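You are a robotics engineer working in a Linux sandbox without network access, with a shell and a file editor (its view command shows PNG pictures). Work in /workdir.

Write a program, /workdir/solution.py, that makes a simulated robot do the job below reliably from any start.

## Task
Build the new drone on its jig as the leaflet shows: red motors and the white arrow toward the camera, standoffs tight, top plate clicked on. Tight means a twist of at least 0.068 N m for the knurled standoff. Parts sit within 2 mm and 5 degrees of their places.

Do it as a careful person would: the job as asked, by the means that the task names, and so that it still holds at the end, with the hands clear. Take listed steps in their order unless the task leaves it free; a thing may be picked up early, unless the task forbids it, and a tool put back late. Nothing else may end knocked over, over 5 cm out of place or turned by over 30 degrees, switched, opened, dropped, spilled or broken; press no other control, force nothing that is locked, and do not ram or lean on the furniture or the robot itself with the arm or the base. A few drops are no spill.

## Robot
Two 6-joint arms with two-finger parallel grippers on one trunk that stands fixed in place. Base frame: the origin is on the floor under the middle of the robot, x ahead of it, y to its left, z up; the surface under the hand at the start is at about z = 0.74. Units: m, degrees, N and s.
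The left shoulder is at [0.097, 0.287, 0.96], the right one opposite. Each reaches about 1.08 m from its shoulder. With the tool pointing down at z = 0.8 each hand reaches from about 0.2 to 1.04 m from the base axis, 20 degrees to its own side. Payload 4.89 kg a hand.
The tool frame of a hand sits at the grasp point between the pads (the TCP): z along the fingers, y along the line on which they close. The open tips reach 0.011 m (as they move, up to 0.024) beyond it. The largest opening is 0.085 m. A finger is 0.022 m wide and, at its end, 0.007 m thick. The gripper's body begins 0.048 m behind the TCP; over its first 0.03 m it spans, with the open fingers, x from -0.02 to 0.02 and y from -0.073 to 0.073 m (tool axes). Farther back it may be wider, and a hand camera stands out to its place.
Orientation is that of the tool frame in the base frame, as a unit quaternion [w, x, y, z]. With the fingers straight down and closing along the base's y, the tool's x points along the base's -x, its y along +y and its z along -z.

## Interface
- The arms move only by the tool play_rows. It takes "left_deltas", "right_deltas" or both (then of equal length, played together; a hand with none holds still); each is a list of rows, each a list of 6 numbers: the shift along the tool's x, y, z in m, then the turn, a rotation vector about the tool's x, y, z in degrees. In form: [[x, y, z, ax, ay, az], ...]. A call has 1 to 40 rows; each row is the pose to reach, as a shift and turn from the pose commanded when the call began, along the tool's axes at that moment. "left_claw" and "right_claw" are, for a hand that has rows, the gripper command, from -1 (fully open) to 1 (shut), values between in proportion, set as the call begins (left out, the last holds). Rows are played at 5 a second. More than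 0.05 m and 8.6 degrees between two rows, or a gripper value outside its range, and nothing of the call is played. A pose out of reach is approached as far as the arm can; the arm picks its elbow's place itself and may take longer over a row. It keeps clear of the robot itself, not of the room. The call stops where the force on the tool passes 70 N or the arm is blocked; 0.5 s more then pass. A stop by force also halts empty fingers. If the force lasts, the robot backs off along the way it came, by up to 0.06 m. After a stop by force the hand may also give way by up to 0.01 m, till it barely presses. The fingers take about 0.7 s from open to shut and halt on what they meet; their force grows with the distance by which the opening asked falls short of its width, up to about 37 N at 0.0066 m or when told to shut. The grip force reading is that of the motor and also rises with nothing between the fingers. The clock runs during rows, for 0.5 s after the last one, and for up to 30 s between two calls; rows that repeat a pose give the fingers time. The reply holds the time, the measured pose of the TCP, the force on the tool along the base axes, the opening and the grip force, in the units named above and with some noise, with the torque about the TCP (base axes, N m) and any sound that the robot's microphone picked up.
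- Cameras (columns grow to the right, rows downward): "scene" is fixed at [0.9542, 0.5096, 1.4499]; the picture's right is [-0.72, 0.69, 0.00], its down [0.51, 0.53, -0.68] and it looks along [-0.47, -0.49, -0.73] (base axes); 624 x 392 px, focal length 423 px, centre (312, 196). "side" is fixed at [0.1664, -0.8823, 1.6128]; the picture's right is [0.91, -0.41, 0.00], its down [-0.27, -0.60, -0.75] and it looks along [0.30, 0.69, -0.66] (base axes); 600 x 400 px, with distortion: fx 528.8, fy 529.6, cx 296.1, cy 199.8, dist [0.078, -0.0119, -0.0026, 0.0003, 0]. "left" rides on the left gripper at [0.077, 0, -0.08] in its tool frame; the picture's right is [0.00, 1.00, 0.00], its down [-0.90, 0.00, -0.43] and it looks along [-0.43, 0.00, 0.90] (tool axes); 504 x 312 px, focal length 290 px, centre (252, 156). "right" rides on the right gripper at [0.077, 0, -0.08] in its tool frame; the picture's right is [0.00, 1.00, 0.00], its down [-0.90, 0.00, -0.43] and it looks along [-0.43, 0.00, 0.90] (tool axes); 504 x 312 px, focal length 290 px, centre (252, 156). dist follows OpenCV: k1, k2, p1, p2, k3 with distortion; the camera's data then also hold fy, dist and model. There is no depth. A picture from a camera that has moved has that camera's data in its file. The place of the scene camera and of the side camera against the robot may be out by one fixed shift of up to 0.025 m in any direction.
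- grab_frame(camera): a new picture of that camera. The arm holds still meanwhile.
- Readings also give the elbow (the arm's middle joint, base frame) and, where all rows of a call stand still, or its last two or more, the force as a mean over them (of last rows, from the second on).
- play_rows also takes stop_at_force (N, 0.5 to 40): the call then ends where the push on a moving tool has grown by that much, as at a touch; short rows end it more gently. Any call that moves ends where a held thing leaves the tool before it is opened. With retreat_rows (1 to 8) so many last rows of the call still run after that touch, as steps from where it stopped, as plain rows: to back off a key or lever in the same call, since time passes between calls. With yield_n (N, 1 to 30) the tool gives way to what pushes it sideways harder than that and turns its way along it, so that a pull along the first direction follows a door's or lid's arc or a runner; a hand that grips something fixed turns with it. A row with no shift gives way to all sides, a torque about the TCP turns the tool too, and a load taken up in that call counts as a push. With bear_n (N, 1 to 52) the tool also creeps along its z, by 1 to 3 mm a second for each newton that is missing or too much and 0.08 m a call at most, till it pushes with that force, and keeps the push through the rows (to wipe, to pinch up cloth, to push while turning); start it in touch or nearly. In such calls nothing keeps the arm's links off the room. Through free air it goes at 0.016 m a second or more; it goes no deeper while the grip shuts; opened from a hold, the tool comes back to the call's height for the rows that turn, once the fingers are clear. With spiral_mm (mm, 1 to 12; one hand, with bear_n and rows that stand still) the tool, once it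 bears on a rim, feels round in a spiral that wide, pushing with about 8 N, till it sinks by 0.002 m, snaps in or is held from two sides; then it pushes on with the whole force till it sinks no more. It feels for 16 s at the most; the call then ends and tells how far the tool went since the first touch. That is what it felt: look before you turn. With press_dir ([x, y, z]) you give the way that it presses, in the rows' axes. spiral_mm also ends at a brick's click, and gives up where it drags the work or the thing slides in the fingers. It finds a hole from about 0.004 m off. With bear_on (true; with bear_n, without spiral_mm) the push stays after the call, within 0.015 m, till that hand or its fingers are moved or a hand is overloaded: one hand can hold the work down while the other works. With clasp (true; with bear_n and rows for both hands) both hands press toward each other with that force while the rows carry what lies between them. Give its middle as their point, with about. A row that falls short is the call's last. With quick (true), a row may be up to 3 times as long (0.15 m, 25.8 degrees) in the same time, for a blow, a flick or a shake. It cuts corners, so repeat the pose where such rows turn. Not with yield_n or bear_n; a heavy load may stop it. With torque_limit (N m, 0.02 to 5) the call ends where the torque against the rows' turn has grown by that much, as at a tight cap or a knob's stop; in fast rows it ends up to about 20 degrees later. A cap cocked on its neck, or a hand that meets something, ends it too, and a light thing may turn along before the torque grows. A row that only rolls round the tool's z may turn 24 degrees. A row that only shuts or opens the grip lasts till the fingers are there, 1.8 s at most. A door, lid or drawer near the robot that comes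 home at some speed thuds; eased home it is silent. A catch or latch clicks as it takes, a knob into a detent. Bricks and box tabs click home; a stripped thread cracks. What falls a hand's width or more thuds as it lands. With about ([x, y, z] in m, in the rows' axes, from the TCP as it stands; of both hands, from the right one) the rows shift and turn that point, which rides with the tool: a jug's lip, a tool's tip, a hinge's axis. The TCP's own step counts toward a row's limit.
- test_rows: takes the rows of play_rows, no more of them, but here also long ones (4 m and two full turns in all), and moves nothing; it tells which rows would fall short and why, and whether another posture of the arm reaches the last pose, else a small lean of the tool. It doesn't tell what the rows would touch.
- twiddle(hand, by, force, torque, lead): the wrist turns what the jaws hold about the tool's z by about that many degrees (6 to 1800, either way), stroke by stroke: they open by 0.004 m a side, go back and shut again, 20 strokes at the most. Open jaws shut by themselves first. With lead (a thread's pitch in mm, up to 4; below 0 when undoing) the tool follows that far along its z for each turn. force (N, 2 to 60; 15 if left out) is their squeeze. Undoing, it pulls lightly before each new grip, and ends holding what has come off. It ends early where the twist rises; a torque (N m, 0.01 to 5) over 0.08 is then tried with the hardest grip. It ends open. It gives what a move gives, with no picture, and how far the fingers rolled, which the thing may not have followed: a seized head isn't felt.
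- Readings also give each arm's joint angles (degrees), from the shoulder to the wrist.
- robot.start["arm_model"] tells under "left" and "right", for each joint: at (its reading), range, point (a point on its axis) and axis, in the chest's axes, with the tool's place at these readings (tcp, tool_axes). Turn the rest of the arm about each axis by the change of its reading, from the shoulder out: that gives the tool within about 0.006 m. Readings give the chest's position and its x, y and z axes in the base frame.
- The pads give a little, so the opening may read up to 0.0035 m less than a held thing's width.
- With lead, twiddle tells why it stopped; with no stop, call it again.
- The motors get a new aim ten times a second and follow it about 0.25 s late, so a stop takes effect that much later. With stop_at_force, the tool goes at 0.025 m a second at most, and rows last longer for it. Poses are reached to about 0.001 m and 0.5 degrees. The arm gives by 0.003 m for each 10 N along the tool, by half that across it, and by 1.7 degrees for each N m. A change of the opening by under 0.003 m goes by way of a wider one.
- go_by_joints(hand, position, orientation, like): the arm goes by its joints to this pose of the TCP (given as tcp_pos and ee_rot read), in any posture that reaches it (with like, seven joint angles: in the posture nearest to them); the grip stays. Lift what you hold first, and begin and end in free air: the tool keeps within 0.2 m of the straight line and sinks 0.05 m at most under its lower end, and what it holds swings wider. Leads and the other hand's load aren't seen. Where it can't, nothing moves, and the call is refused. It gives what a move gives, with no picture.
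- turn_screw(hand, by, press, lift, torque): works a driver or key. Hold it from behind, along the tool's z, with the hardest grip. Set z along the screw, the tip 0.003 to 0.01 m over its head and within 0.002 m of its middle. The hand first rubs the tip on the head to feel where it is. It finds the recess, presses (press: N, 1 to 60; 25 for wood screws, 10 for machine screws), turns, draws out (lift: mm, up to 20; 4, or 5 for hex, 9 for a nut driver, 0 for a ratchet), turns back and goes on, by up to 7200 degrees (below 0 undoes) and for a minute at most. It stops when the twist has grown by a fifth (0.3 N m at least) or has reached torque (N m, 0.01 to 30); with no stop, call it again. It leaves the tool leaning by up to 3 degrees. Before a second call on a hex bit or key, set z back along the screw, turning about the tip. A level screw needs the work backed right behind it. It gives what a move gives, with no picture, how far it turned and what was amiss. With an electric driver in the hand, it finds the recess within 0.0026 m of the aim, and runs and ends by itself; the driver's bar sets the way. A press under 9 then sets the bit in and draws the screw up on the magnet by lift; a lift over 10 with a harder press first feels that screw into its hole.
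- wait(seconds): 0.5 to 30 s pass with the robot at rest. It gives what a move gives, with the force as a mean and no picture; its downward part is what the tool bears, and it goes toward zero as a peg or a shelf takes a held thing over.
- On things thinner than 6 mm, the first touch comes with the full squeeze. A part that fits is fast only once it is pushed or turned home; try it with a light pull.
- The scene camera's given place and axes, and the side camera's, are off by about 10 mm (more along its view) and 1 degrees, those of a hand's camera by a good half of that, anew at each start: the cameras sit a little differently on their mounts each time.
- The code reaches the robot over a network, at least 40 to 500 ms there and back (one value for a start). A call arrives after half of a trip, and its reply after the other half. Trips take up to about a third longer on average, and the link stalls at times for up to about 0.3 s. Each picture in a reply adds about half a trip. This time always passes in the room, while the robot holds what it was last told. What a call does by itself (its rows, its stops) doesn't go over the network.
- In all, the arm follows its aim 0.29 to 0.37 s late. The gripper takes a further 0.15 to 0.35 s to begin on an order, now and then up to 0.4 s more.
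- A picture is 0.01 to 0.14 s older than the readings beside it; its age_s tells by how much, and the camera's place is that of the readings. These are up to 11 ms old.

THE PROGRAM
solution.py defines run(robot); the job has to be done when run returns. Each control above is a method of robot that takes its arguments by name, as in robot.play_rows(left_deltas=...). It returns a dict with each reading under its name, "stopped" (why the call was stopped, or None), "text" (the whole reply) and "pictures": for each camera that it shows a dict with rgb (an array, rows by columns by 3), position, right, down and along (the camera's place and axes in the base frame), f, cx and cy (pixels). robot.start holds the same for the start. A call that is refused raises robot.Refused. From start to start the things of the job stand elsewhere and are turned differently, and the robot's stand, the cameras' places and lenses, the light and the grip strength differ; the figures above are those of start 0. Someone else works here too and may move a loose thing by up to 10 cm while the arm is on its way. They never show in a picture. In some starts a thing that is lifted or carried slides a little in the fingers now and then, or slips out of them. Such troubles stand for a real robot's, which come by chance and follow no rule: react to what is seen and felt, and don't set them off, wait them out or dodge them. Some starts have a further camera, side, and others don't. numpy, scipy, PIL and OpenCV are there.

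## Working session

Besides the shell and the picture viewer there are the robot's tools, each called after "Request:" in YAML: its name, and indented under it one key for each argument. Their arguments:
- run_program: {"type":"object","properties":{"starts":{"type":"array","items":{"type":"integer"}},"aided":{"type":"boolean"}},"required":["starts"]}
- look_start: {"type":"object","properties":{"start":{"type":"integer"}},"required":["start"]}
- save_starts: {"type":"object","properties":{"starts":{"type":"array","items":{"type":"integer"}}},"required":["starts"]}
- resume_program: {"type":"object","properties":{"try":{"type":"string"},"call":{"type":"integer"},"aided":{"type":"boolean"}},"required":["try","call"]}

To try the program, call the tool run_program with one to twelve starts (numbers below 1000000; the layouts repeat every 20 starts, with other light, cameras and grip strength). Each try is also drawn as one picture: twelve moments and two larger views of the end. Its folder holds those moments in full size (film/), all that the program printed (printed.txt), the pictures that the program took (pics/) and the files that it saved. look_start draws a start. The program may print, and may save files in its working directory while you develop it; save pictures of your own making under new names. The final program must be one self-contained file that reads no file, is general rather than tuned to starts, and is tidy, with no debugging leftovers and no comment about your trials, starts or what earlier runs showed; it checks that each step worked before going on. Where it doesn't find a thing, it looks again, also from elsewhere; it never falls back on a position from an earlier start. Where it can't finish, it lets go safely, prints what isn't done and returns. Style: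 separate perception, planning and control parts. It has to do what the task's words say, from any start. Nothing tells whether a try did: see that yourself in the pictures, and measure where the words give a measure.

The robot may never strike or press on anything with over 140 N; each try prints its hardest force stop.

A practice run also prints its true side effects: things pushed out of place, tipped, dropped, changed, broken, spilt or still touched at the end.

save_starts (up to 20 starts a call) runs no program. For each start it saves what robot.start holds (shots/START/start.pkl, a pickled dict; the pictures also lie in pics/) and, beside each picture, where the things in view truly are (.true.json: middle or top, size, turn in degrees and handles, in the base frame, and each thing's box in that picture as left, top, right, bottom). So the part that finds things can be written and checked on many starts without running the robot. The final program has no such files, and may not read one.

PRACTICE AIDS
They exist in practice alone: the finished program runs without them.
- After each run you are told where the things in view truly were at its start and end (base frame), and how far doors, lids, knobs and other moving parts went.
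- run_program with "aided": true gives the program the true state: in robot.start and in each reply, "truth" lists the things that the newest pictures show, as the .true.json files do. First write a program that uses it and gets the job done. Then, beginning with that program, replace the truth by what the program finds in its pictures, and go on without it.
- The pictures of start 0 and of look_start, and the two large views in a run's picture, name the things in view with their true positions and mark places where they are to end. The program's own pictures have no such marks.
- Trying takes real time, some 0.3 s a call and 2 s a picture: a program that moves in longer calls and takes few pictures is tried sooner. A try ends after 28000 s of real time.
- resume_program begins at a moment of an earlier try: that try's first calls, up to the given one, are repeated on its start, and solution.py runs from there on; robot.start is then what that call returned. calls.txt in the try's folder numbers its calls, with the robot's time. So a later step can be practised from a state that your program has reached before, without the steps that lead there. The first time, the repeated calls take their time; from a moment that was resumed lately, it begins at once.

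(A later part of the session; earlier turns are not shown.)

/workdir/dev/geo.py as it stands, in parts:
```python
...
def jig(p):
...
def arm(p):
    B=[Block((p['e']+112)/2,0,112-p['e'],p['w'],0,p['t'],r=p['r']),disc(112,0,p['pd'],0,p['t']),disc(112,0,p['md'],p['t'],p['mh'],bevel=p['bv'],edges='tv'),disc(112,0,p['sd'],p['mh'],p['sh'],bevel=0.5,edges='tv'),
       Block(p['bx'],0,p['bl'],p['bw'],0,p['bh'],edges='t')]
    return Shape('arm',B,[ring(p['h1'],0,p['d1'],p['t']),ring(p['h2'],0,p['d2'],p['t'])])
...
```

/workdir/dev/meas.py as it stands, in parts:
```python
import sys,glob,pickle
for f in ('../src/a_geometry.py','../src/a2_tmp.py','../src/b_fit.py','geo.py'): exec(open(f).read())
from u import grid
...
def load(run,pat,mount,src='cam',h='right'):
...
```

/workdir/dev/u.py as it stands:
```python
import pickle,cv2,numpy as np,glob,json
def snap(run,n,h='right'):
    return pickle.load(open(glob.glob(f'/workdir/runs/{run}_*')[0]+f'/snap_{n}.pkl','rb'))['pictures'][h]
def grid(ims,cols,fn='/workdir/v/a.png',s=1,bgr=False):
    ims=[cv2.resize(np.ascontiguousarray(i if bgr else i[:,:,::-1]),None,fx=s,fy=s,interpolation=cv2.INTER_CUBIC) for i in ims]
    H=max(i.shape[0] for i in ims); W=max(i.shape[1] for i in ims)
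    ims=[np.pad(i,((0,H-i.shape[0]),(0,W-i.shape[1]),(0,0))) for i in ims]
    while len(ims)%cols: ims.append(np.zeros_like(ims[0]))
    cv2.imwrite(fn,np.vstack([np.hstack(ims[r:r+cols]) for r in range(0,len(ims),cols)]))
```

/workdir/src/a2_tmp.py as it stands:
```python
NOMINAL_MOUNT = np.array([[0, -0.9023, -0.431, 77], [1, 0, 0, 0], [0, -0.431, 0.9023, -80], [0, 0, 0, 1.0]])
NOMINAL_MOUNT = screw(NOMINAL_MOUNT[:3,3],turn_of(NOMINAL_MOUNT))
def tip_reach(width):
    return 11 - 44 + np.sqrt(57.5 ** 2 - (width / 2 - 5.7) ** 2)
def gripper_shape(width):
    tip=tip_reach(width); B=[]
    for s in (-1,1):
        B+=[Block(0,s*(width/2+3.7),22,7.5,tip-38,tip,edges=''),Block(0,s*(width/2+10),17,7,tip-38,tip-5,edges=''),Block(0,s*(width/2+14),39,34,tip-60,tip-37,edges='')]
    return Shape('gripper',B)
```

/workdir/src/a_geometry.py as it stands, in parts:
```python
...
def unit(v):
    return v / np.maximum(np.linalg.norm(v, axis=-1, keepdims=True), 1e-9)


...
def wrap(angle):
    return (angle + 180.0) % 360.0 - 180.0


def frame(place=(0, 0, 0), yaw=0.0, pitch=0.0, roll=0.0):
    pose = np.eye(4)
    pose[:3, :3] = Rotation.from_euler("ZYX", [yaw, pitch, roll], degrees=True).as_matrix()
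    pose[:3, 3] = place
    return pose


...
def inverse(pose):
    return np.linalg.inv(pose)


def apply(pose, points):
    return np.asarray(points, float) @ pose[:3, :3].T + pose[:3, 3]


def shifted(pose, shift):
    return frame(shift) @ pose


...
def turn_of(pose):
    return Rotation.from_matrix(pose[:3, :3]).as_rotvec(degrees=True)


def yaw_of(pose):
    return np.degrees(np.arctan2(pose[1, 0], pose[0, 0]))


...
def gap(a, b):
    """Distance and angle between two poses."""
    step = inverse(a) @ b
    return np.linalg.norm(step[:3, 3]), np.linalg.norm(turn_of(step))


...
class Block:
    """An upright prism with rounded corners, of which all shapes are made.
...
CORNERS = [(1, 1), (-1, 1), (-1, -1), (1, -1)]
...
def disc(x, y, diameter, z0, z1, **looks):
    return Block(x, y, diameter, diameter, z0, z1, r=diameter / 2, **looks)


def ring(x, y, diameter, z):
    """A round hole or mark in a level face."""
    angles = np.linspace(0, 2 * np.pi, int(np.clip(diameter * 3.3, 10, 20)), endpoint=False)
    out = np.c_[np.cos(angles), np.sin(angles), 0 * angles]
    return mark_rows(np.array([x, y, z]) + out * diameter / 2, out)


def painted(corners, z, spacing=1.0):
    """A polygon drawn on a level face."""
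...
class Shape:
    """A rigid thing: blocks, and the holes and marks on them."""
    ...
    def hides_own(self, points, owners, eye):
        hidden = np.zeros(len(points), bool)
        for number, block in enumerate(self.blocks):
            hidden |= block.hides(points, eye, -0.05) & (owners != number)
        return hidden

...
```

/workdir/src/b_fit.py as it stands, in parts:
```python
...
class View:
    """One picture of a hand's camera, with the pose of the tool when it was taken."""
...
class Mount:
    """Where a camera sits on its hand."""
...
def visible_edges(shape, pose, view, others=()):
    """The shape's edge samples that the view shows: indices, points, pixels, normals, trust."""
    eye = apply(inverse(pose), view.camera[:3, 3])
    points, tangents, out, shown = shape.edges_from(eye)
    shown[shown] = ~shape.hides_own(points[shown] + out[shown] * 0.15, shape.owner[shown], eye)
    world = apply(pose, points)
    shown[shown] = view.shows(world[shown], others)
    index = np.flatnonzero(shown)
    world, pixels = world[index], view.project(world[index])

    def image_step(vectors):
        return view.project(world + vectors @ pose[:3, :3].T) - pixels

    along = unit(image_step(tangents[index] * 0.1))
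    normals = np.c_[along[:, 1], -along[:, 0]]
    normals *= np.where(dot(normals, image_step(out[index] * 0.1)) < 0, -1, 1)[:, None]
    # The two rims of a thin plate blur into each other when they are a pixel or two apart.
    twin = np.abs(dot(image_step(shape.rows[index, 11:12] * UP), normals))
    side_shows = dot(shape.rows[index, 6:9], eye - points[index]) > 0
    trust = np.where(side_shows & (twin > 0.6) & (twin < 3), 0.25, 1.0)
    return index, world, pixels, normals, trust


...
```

View /workdir/v/a.png

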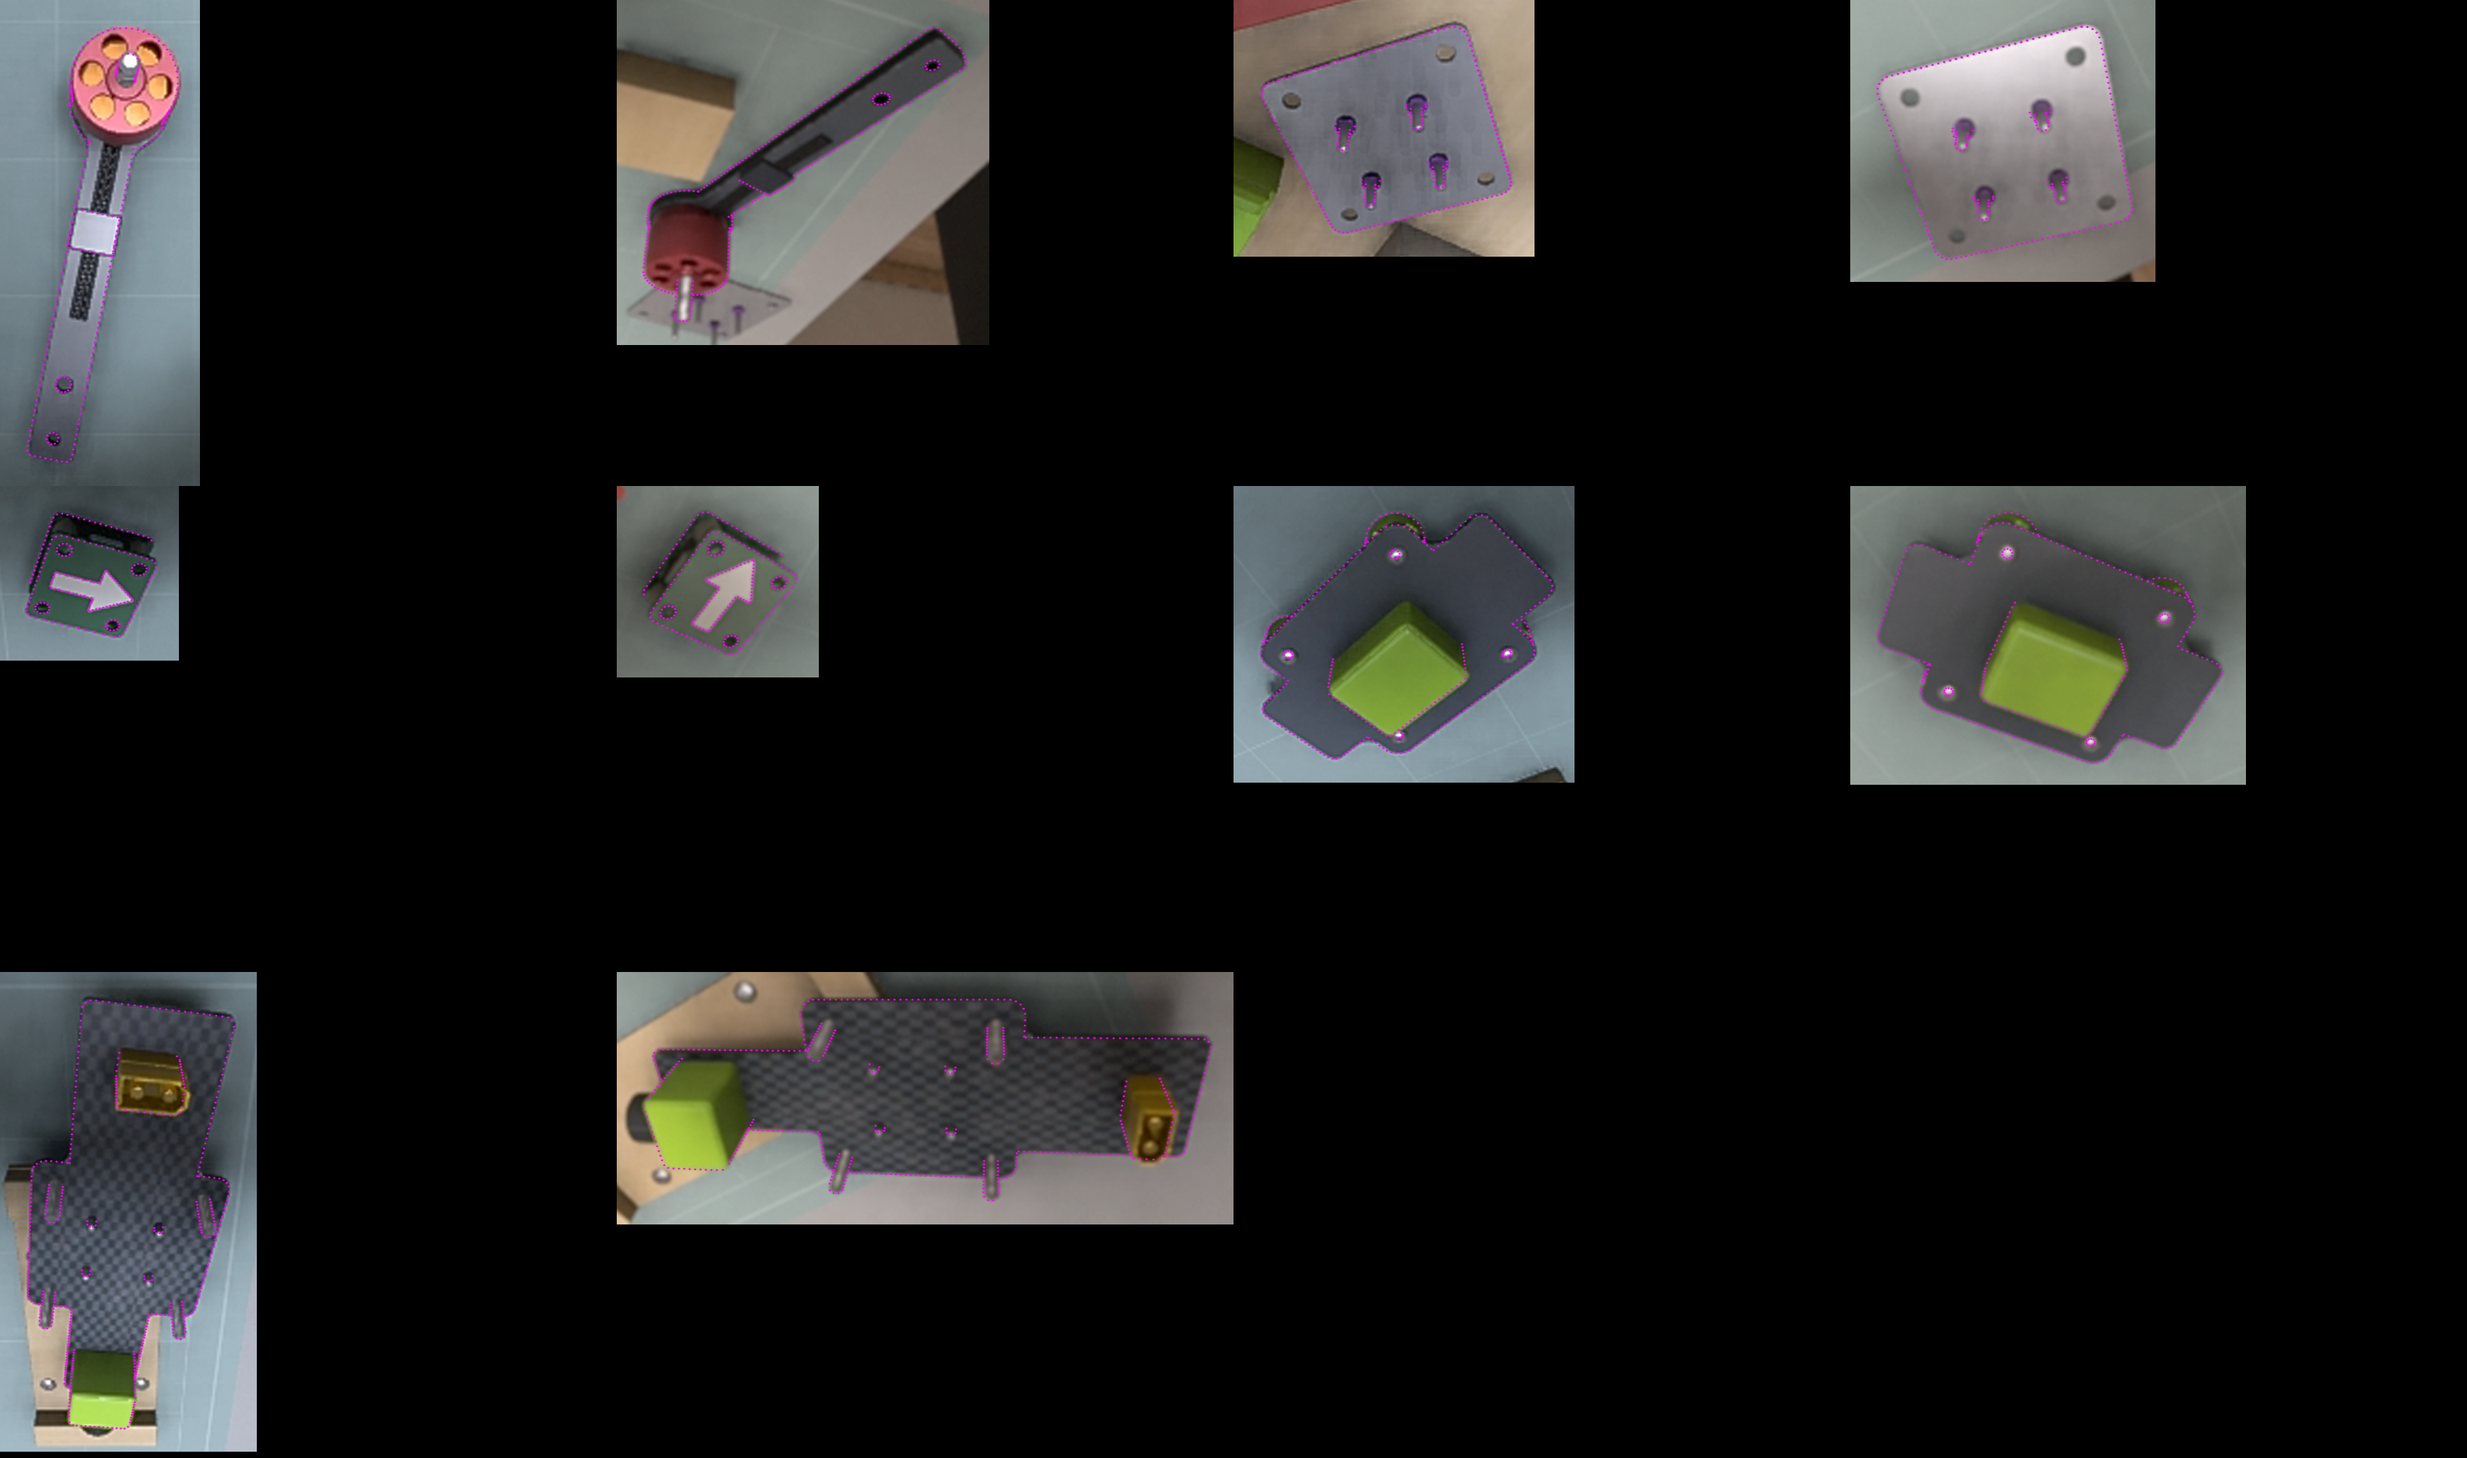

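```bash
cd /workdir
cd src; python3 - <<'EOF'
s=open('b_fit.py').read()
s=s.replace("""    shown[shown] = ~shape.hides_own(points[shown] + out[shown] * 0.15, shape.owner[shown], eye)""","""    outside = points + 0.15 * np.c_[out[:, :2], np.abs(out[:, 2])]
    shown[shown] = ~shape.hides_own(outside[shown], shape.owner[shown], eye)""")
open('b_fit.py','w').write(s)
EOF
rm a2_tmp.py.bak 2>/dev/null; mv a2_tmp.py ../dev/; sed -i "s#../src/a2_tmp.py#a2_tmp.py#" ../dev/meas.py
cat > a_shapes.py <<'EOF'


# ======================================================================================
# Shapes. A part's z = 0 is its underside. The jig's x points from the camera to the tail.
# ======================================================================================
TABLE = 740.0
STUD, POST, MOTOR = 21.2, 10.0, 113.1
BOARD_TOP, SEAT, PLATE, BAR, CLAMP = 8.0, 23.7, 2.5, 4.0, 2.0


def jig_shape():
    blocks = [Block(0, 0, 208.2, 208.2, 0.5, BOARD_TOP, edges="tbvc"),
              Block(0, 0, 31.7, 31.7, BOARD_TOP, SEAT, edges="tbvc")]
    wall = dict(r=1, bevel=2.3, edges="t")
    for end, width in ((-1, 39.4), (1, 49.2)):
        blocks += [Block(end * 67.7, 0, 22.3, width, BOARD_TOP, SEAT, edges="tbvc"),
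                   Block(end * 76.4, 0, 4.9, width, SEAT, 30.5, **wall)]
        blocks += [Block(end * 68.7, side * (width - 4.9) / 2, 20.3, 4.9, SEAT, 30.5, **wall) for side in (-1, 1)]
    for yaw in (45, 135, -135, -45):
        turn = frame(yaw=yaw)
        blocks.append(Block(*apply(turn, (110.5, 0, 0))[:2], 19.7, 41.6, BOARD_TOP, 26.4, yaw=yaw, edges="tbvc"))
        blocks += [Block(*apply(turn, (112.5, side * 18.4, 0))[:2], 13.7, 4.9, 26.4, 31.8, yaw=yaw, **wall) for side in (-1, 1)]
    return Shape("jig", blocks, [ring(sx * 20.1, sy * 96.4, 6.8, 8.3) for sx, sy in CORNERS], spacing=3)


def bottom_shape():
    blocks = [Block(0, 0, 56.2, 56.2, 0, PLATE, r=4.5), Block(-36.2, 0, 72.4, 26.2, 0, PLATE, r=2.5),
              Block(36.2, 0, 72.4, 35.8, 0, PLATE, r=2.5), Block(-56.5, 0, 18.2, 21.8, PLATE, 24.4, r=2, bevel=2),
              Block(58.2, 0.5, 7.9, 15.2, PLATE, 17.5, r=1.5), Block(-69, 0, 8, 13, 7, 20, edges="")]
    blocks += [disc(sx * STUD, sy * STUD, 3.9, PLATE, 17.6, bevel=0.8, edges="tv") for sx, sy in CORNERS]
    blocks += [disc(sx * POST, sy * POST, 2.7, PLATE, 5.5, edges="") for sx, sy in CORNERS]
    return Shape("bottom plate", blocks)


def arm_shape(name):
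    blocks = [Block(60.5, 0, 105, 13, 0, BAR, r=1.8), disc(MOTOR, 0, 29, 0, BAR),
              disc(MOTOR, 0, 27.3, BAR, 24.6, bevel=1.6, edges="tv"), disc(MOTOR, 0, 4.9, 24.6, 38.5, bevel=0.5, edges="tv"),
              Block(74.4, 0, 11.1, 13, BAR, 6, edges="t")]
    return Shape(name, blocks, [ring(14.1, 0, 3.3, BAR), ring(30, 0, 4.4, BAR)])


def clamp_shape():
    blocks = [Block(0, 0, 56, 56, 0, CLAMP, r=4.3, edges="tc")]
    blocks += [disc(sx * POST, sy * POST, 5.1, CLAMP, 4.3) for sx, sy in CORNERS]
    blocks += [disc(sx * POST, sy * POST, 2.8, 4.3, 13.5, bevel=0.6, edges="tv") for sx, sy in CORNERS]
    return Shape("clamp plate", blocks, [ring(sx * STUD, sy * STUD, 4.7, CLAMP) for sx, sy in CORNERS])


def controller_shape():
    blocks = [Block(0, 0, 28, 28, 9.2, 10.6, r=2.6, edges="tc"), Block(0, 0, 28, 28, 0, 1.6, r=2.6, edges="b"),
              Block(0, 0, 26, 26, 1.6, 9.2, edges="")]
    arrow = [(-12.3, 0), (-1.85, -7.35), (-1.85, -2.65), (10.25, -2.65), (10.25, 2.65), (-1.85, 2.65), (-1.85, 7.35)]
    return Shape("flight controller", blocks, [painted(arrow, 10.6)] + [ring(sx * POST, sy * POST, 3.8, 10.6) for sx, sy in CORNERS])


def top_shape():
    blocks = [Block(0, 0, 56, 55.8, 7.2, 8.9, r=5.5), Block(0, 0, 86.2, 29.8, 7.2, 8.9, r=3.5),
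              Block(0, 0, 29.7, 22.9, 8.9, 23, r=2, bevel=2)]
    blocks += [disc(sx * STUD, sy * STUD, 15, 0.4, 7.2, edges="bv") for sx, sy in CORNERS]
    return Shape("top plate", blocks)


def tip_reach(width):
    """How far the finger tips reach beyond the TCP at this opening."""
    return np.sqrt(57.5 ** 2 - (width / 2 - 5.7) ** 2) - 33


def gripper_shape(width):
    tip, blocks = tip_reach(width), []
    for side in (-1, 1):
        blocks += [Block(0, side * (width / 2 + 3.75), 22, 7.5, tip - 38, tip, edges=""),
                   Block(0, side * (width / 2 + 10), 17, 7, tip - 38, tip - 5, edges=""),
                   Block(0, side * (width / 2 + 14), 39, 34, tip - 60, tip - 37, edges="")]
    return Shape("fingers", blocks)


NOMINAL_MOUNT = frame((77, 0, -80), pitch=-25.5) @ frame(yaw=90)
JIG, BOTTOM, CLAMP_PLATE, CONTROLLER, TOP = jig_shape(), bottom_shape(), clamp_shape(), controller_shape(), top_shape()
RED_ARM, BLUE_ARM = arm_shape("red motor arm"), arm_shape("blue motor arm")
STANDOFF = Shape("standoff", [disc(0, 0, 9.9, 0, 24, bevel=1.5)], spacing=1.0)
EOF
cat > d_control.py <<'EOF'


# ======================================================================================
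# Control
# ======================================================================================
class Trouble(Exception):
    """A step did not go as planned."""


class Link:
    """The robot's calls, and the newest readings."""

    def __init__(self, robot):
        self.robot, self.readings = robot, robot.start

    def call(self, name, **arguments):
        try:
            reply = getattr(self.robot, name)(**arguments)
        except self.robot.Refused as refusal:
            raise Trouble(f"{name} was refused: {refusal}")
        if "time" in reply:
            self.readings = reply
        return reply


class Hand:
    """One arm with its gripper and camera."""

    def __init__(self, link, side):
        self.link, self.side = link, side
        self.arm = Kinematics(link.readings["arm_model"][side], link.readings, self.pose)
        self.mount = Mount()
        self.aim = self.pose

    def reading(self, name):
        return np.array(self.link.readings[f"{self.side}_{name}"], float)

    @property
    def pose(self):
        pose = frame(self.reading("tcp_pos") * 1000)
        pose[:3, :3] = Rotation.from_quat(np.roll(self.reading("ee_rot"), -1)).as_matrix()
        return pose

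    @property
    def width(self):
        return float(self.reading("width")) * 1000

    def play(self, poses, opening=None, **options):
        """Leads the tool through the poses. Returns the reply of the last call made."""
        if opening is not None:
            options[f"{self.side}_claw"] = claw_command(opening)
        while True:
            steps = [inverse(self.aim) @ pose for pose in poses[:40]]
            turns = [turn_of(step) for step in steps]
            count = next((k for k, turn in enumerate(turns) if np.linalg.norm(turn) > 165), len(steps))
            rows = [[*(step[:3, 3] / 1000), *turn] for step, turn in zip(steps[:count], turns)]
            reply = self.link.call("play_rows", **{f"{self.side}_deltas": np.round(rows, 6).tolist()}, **options)
            self.aim, poses = self.pose if reply["stopped"] else poses[count - 1], poses[count:]
            if reply["stopped"] or not poses:
                return reply

    def travel(self, waypoints, opening=None, settle=0, step=45):
        """Goes through free air along straight lines, turning the way that the wrist's range allows."""
        poses = self.arm.path([self.aim] + list(waypoints), step)
        reply = self.play(poses + poses[-1:] * settle, opening)
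        if reply["stopped"] or gap(self.pose, poses[-1])[0] > 4:
            self.aim = self.pose
            raise Trouble(f"the {self.side} hand stopped on its way: {reply['stopped'] or 'out of reach'}")

    def view(self):
        picture = self.link.call("grab_frame", camera=self.side)["pictures"][self.side]
        return View(picture, self.pose, self.mount, self.width)


def claw_command(opening):
    return float(np.clip(1 - opening / 42.5, -1, 1))
EOF
cat > c_kin.py <<'EOF'


# ======================================================================================
# Planning
# ======================================================================================
DOWN = frame(pitch=180)


class Kinematics:
    """An arm's joints, from the model that the robot gives."""

    def __init__(self, model, readings, tool):
        chest, axes = np.array(readings["chest position"]), np.array(readings["chest axes"])
        used = np.linalg.norm(model["axis"], axis=1) > 0.5
        self.rest, self.limits = np.array(model["at"])[used], np.array(model["range"])[used]
        self.points = (np.array(model["point"])[used] @ axes + chest) * 1000
        self.axes = unit(np.array(model["axis"])[used] @ axes)
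        self.tool = tool

    def forward(self, joints):
        """The tool's pose, and a point and the direction of each joint's axis."""
        chain, points, axes = np.eye(4), [], []
        for point, axis, change in zip(self.points, self.axes, np.radians(joints - self.rest)):
            points.append(apply(chain, point))
            axes.append(chain[:3, :3] @ axis)
            step = np.eye(4)
            step[:3, :3] = cv2.Rodrigues(axis * change)[0]
            step[:3, 3] = point - step[:3, :3] @ point
            chain = chain @ step
        return chain @ self.tool, np.array(points), np.array(axes)

    def solve(self, pose, margin=0.0):
        """The joint angles that reach the pose in the arm's usual posture, or None."""
        def bearing(tool):
            return np.degrees(np.arctan2(*(tool[:2, 3] - self.points[0, :2])[::-1]))

        joints, swing = self.rest.copy(), wrap(bearing(pose) - bearing(self.tool))
        joints[0] += swing * self.axes[0, 2]
        joints[-1] += wrap(yaw_of(pose) - yaw_of(self.tool) - swing) * self.axes[-1, 2]
        for _ in range(25):
            tool, points, axes = self.forward(joints)
            error = np.r_[(pose - tool)[:3, 3] / 300, cv2.Rodrigues(pose[:3, :3] @ tool[:3, :3].T)[0].ravel()]
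            if np.abs(error).max() < 1e-4:
                joints[-1] = wrap(joints[-1])
                inside = (joints > self.limits[:, 0] + margin) & (joints < self.limits[:, 1] - margin)
                return joints if inside.all() else None
            slopes = np.c_[np.cross(axes, tool[:3, 3] - points) / 300, axes].T
            step = np.linalg.solve(slopes.T @ slopes + 1e-5 * np.eye(6), slopes.T @ error)
            joints += np.degrees(step * min(1, 0.4 / np.abs(step).max()))
        return None

    def path(self, waypoints, step):
        """Rows along straight lines between the waypoints, within the limits of one row."""
        poses = []
        for a, b in zip(waypoints, waypoints[1:]):
            start, end = self.solve(a, -3), self.solve(b, -3)
            if start is None or end is None:
                raise Trouble("a pose is out of the arm's reach")
            shares = np.linspace(0, 1, 13)
            turning = [a] + [self.forward(start + (end - start) * share)[0] for share in shares[1:-1]] + [b]
            turn = max(gap(p, q)[1] for p, q in zip(turning, turning[1:])) * 12
            count = int(max(1, np.ceil(gap(a, b)[0] / step), np.ceil(turn / 8.3)))
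            for share in np.arange(1, count + 1) / count:
                pose = self.forward(start + (end - start) * share)[0] if share < 1 else b.copy()
                pose[:3, 3] = a[:3, 3] + (b - a)[:3, 3] * share
                poses.append(pose)
        return poses


def looking_at(point, distance, yaw, slant, mount=NOMINAL_MOUNT):
    """The tool pose whose camera sees the point from this distance, slant degrees off plumb."""
    tool = frame(yaw=yaw) @ frame(pitch=25.5 - slant) @ DOWN
    camera = tool @ mount
    return shifted(tool, np.asarray(point) - distance * camera[:3, 2] - camera[:3, 3])
EOF
cd ../dev; cat > build.py <<'EOF'
import sys,glob
def source(): return ''.join(open(f).read() for f in sorted(glob.glob('/workdir/src/*.py')))
if __name__=='__main__':
    open('/workdir/solution.py','w').write(source()+''.join('\n\n'+open('/workdir/dev/'+f).read() for f in sys.argv[1:]))
EOF
cat > x_common.py <<'EOF'
import pickle, json, time, os
def layout_of(robot):
    for i in range(20):
        t=json.load(open(f'/workdir/shots/{i}/pics/000_scene.true.json'))['things']
        s=pickle.load(open(f'/workdir/shots/{i}/start.pkl','rb'))
        if np.linalg.norm(np.array(s['left_tcp_pos'])-robot.start['left_tcp_pos'])<0.002: return i,t
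def ps(T): return str(np.round(T[:3,3],2))+str(np.round(Rotation.from_matrix(T[:3,:3]).as_euler('ZYX',degrees=True),2))
EOF
cat > x_survey.py <<'EOF'
def run(robot):
    t0=time.time()
    i,truth=layout_of(robot)
    J=np.array([x for x in truth if x['name']=='camera box'][0]['centre'])*1000+[90,-375,-10]
    link=Link(robot); L,R=Hand(link,'left'),Hand(link,'right'); out=[]
    def shot(h,T,tag):
        h.travel([T],settle=2); v=h.view(); out.append((h.side,tag,v.rgb,v.tool,T,h.width))
        print(tag,ps(inverse(T)@h.pose),h.reading('joint angles'),np.round(h.arm.solve(T),1))
    L.travel([frame((400,520,1050))@DOWN])
    for x in (-200,-70,60,): shot(R,looking_at(J+[x,-200,0],310,0,15),'survey')
    shot(R,looking_at(J+[170,-200,0],330,0,25),'survey')
    shot(R,looking_at(J+[150,20,0],330,0,25),'survey')
    shot(R,looking_at(J+[-70,20,0],310,0,15),'survey')
    shot(R,looking_at(J+[-200,20,0],310,0,15),'survey')
    for yaw,slant in ((-70,40),(0,0),(0,50),(80,40),(160,20)): shot(R,looking_at(J+[0,0,15],240,yaw,slant),'cal')
    R.travel([frame((400,-520,1050))@DOWN])
    for x in (-200,-70,60,): shot(L,looking_at(J+[x,250,0],310,0,15),'survey')
    shot(L,looking_at(J+[170,250,0],330,0,25),'survey')
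    for yaw,slant in ((70,40),(0,0),(0,50),(-80,40),(-160,20)):
        T=looking_at(J+[0,0,15],240,yaw,slant)
        if L.arm.solve(T,5) is None: print('unreachable',yaw,slant); continue
        shot(L,T,'cal')
    pickle.dump((i,J,out),open('survey.pkl','wb'))
    print('real',time.time()-t0)
EOF
python3 build.py x_common.py x_survey.py; cd ..; python3 -c "
from solution import *
print(np.round(NOMINAL_MOUNT,3))
s=pickle.load(open('shots/0/start.pkl','rb'))
class R: start=s
l=Link(R); h=Hand(l,'right')
t=time.time()
for y in (0,60,120,180,-120,-60): print(h.arm.solve(looking_at([646,0,755],240,y,40)))
print(time.time()-t, len(h.arm.path([h.pose,looking_at([646,0,755],240,180,40)],45)))
"
```

```text
[[  0.     -0.903  -0.431  77.   ]
 [  1.      0.      0.      0.   ]
 [  0.     -0.431   0.903 -80.   ]
 [  0.      0.      0.      1.   ]]
[ 29.69847105  28.83162812  98.83353492 140.32639357  97.12540756
  28.90688316]
[ 18.38674309  27.0140831  101.27405718 139.23251854  80.43475504
 -40.69414184]
[  15.33748123   37.25016363   79.60008365  113.11203862   75.9897882
 -105.12144126]
[  21.37181124   51.24895462   51.71249297   89.43131536   84.76896771
 -159.24917428]
[ 29.78679532  53.022046    48.62707197  89.06155657  97.23754453
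 150.58550013]
[ 34.50137001  40.41800865  74.77339978 114.0343286  104.45084378
  94.64737827]
0.016439437866210938 22
```

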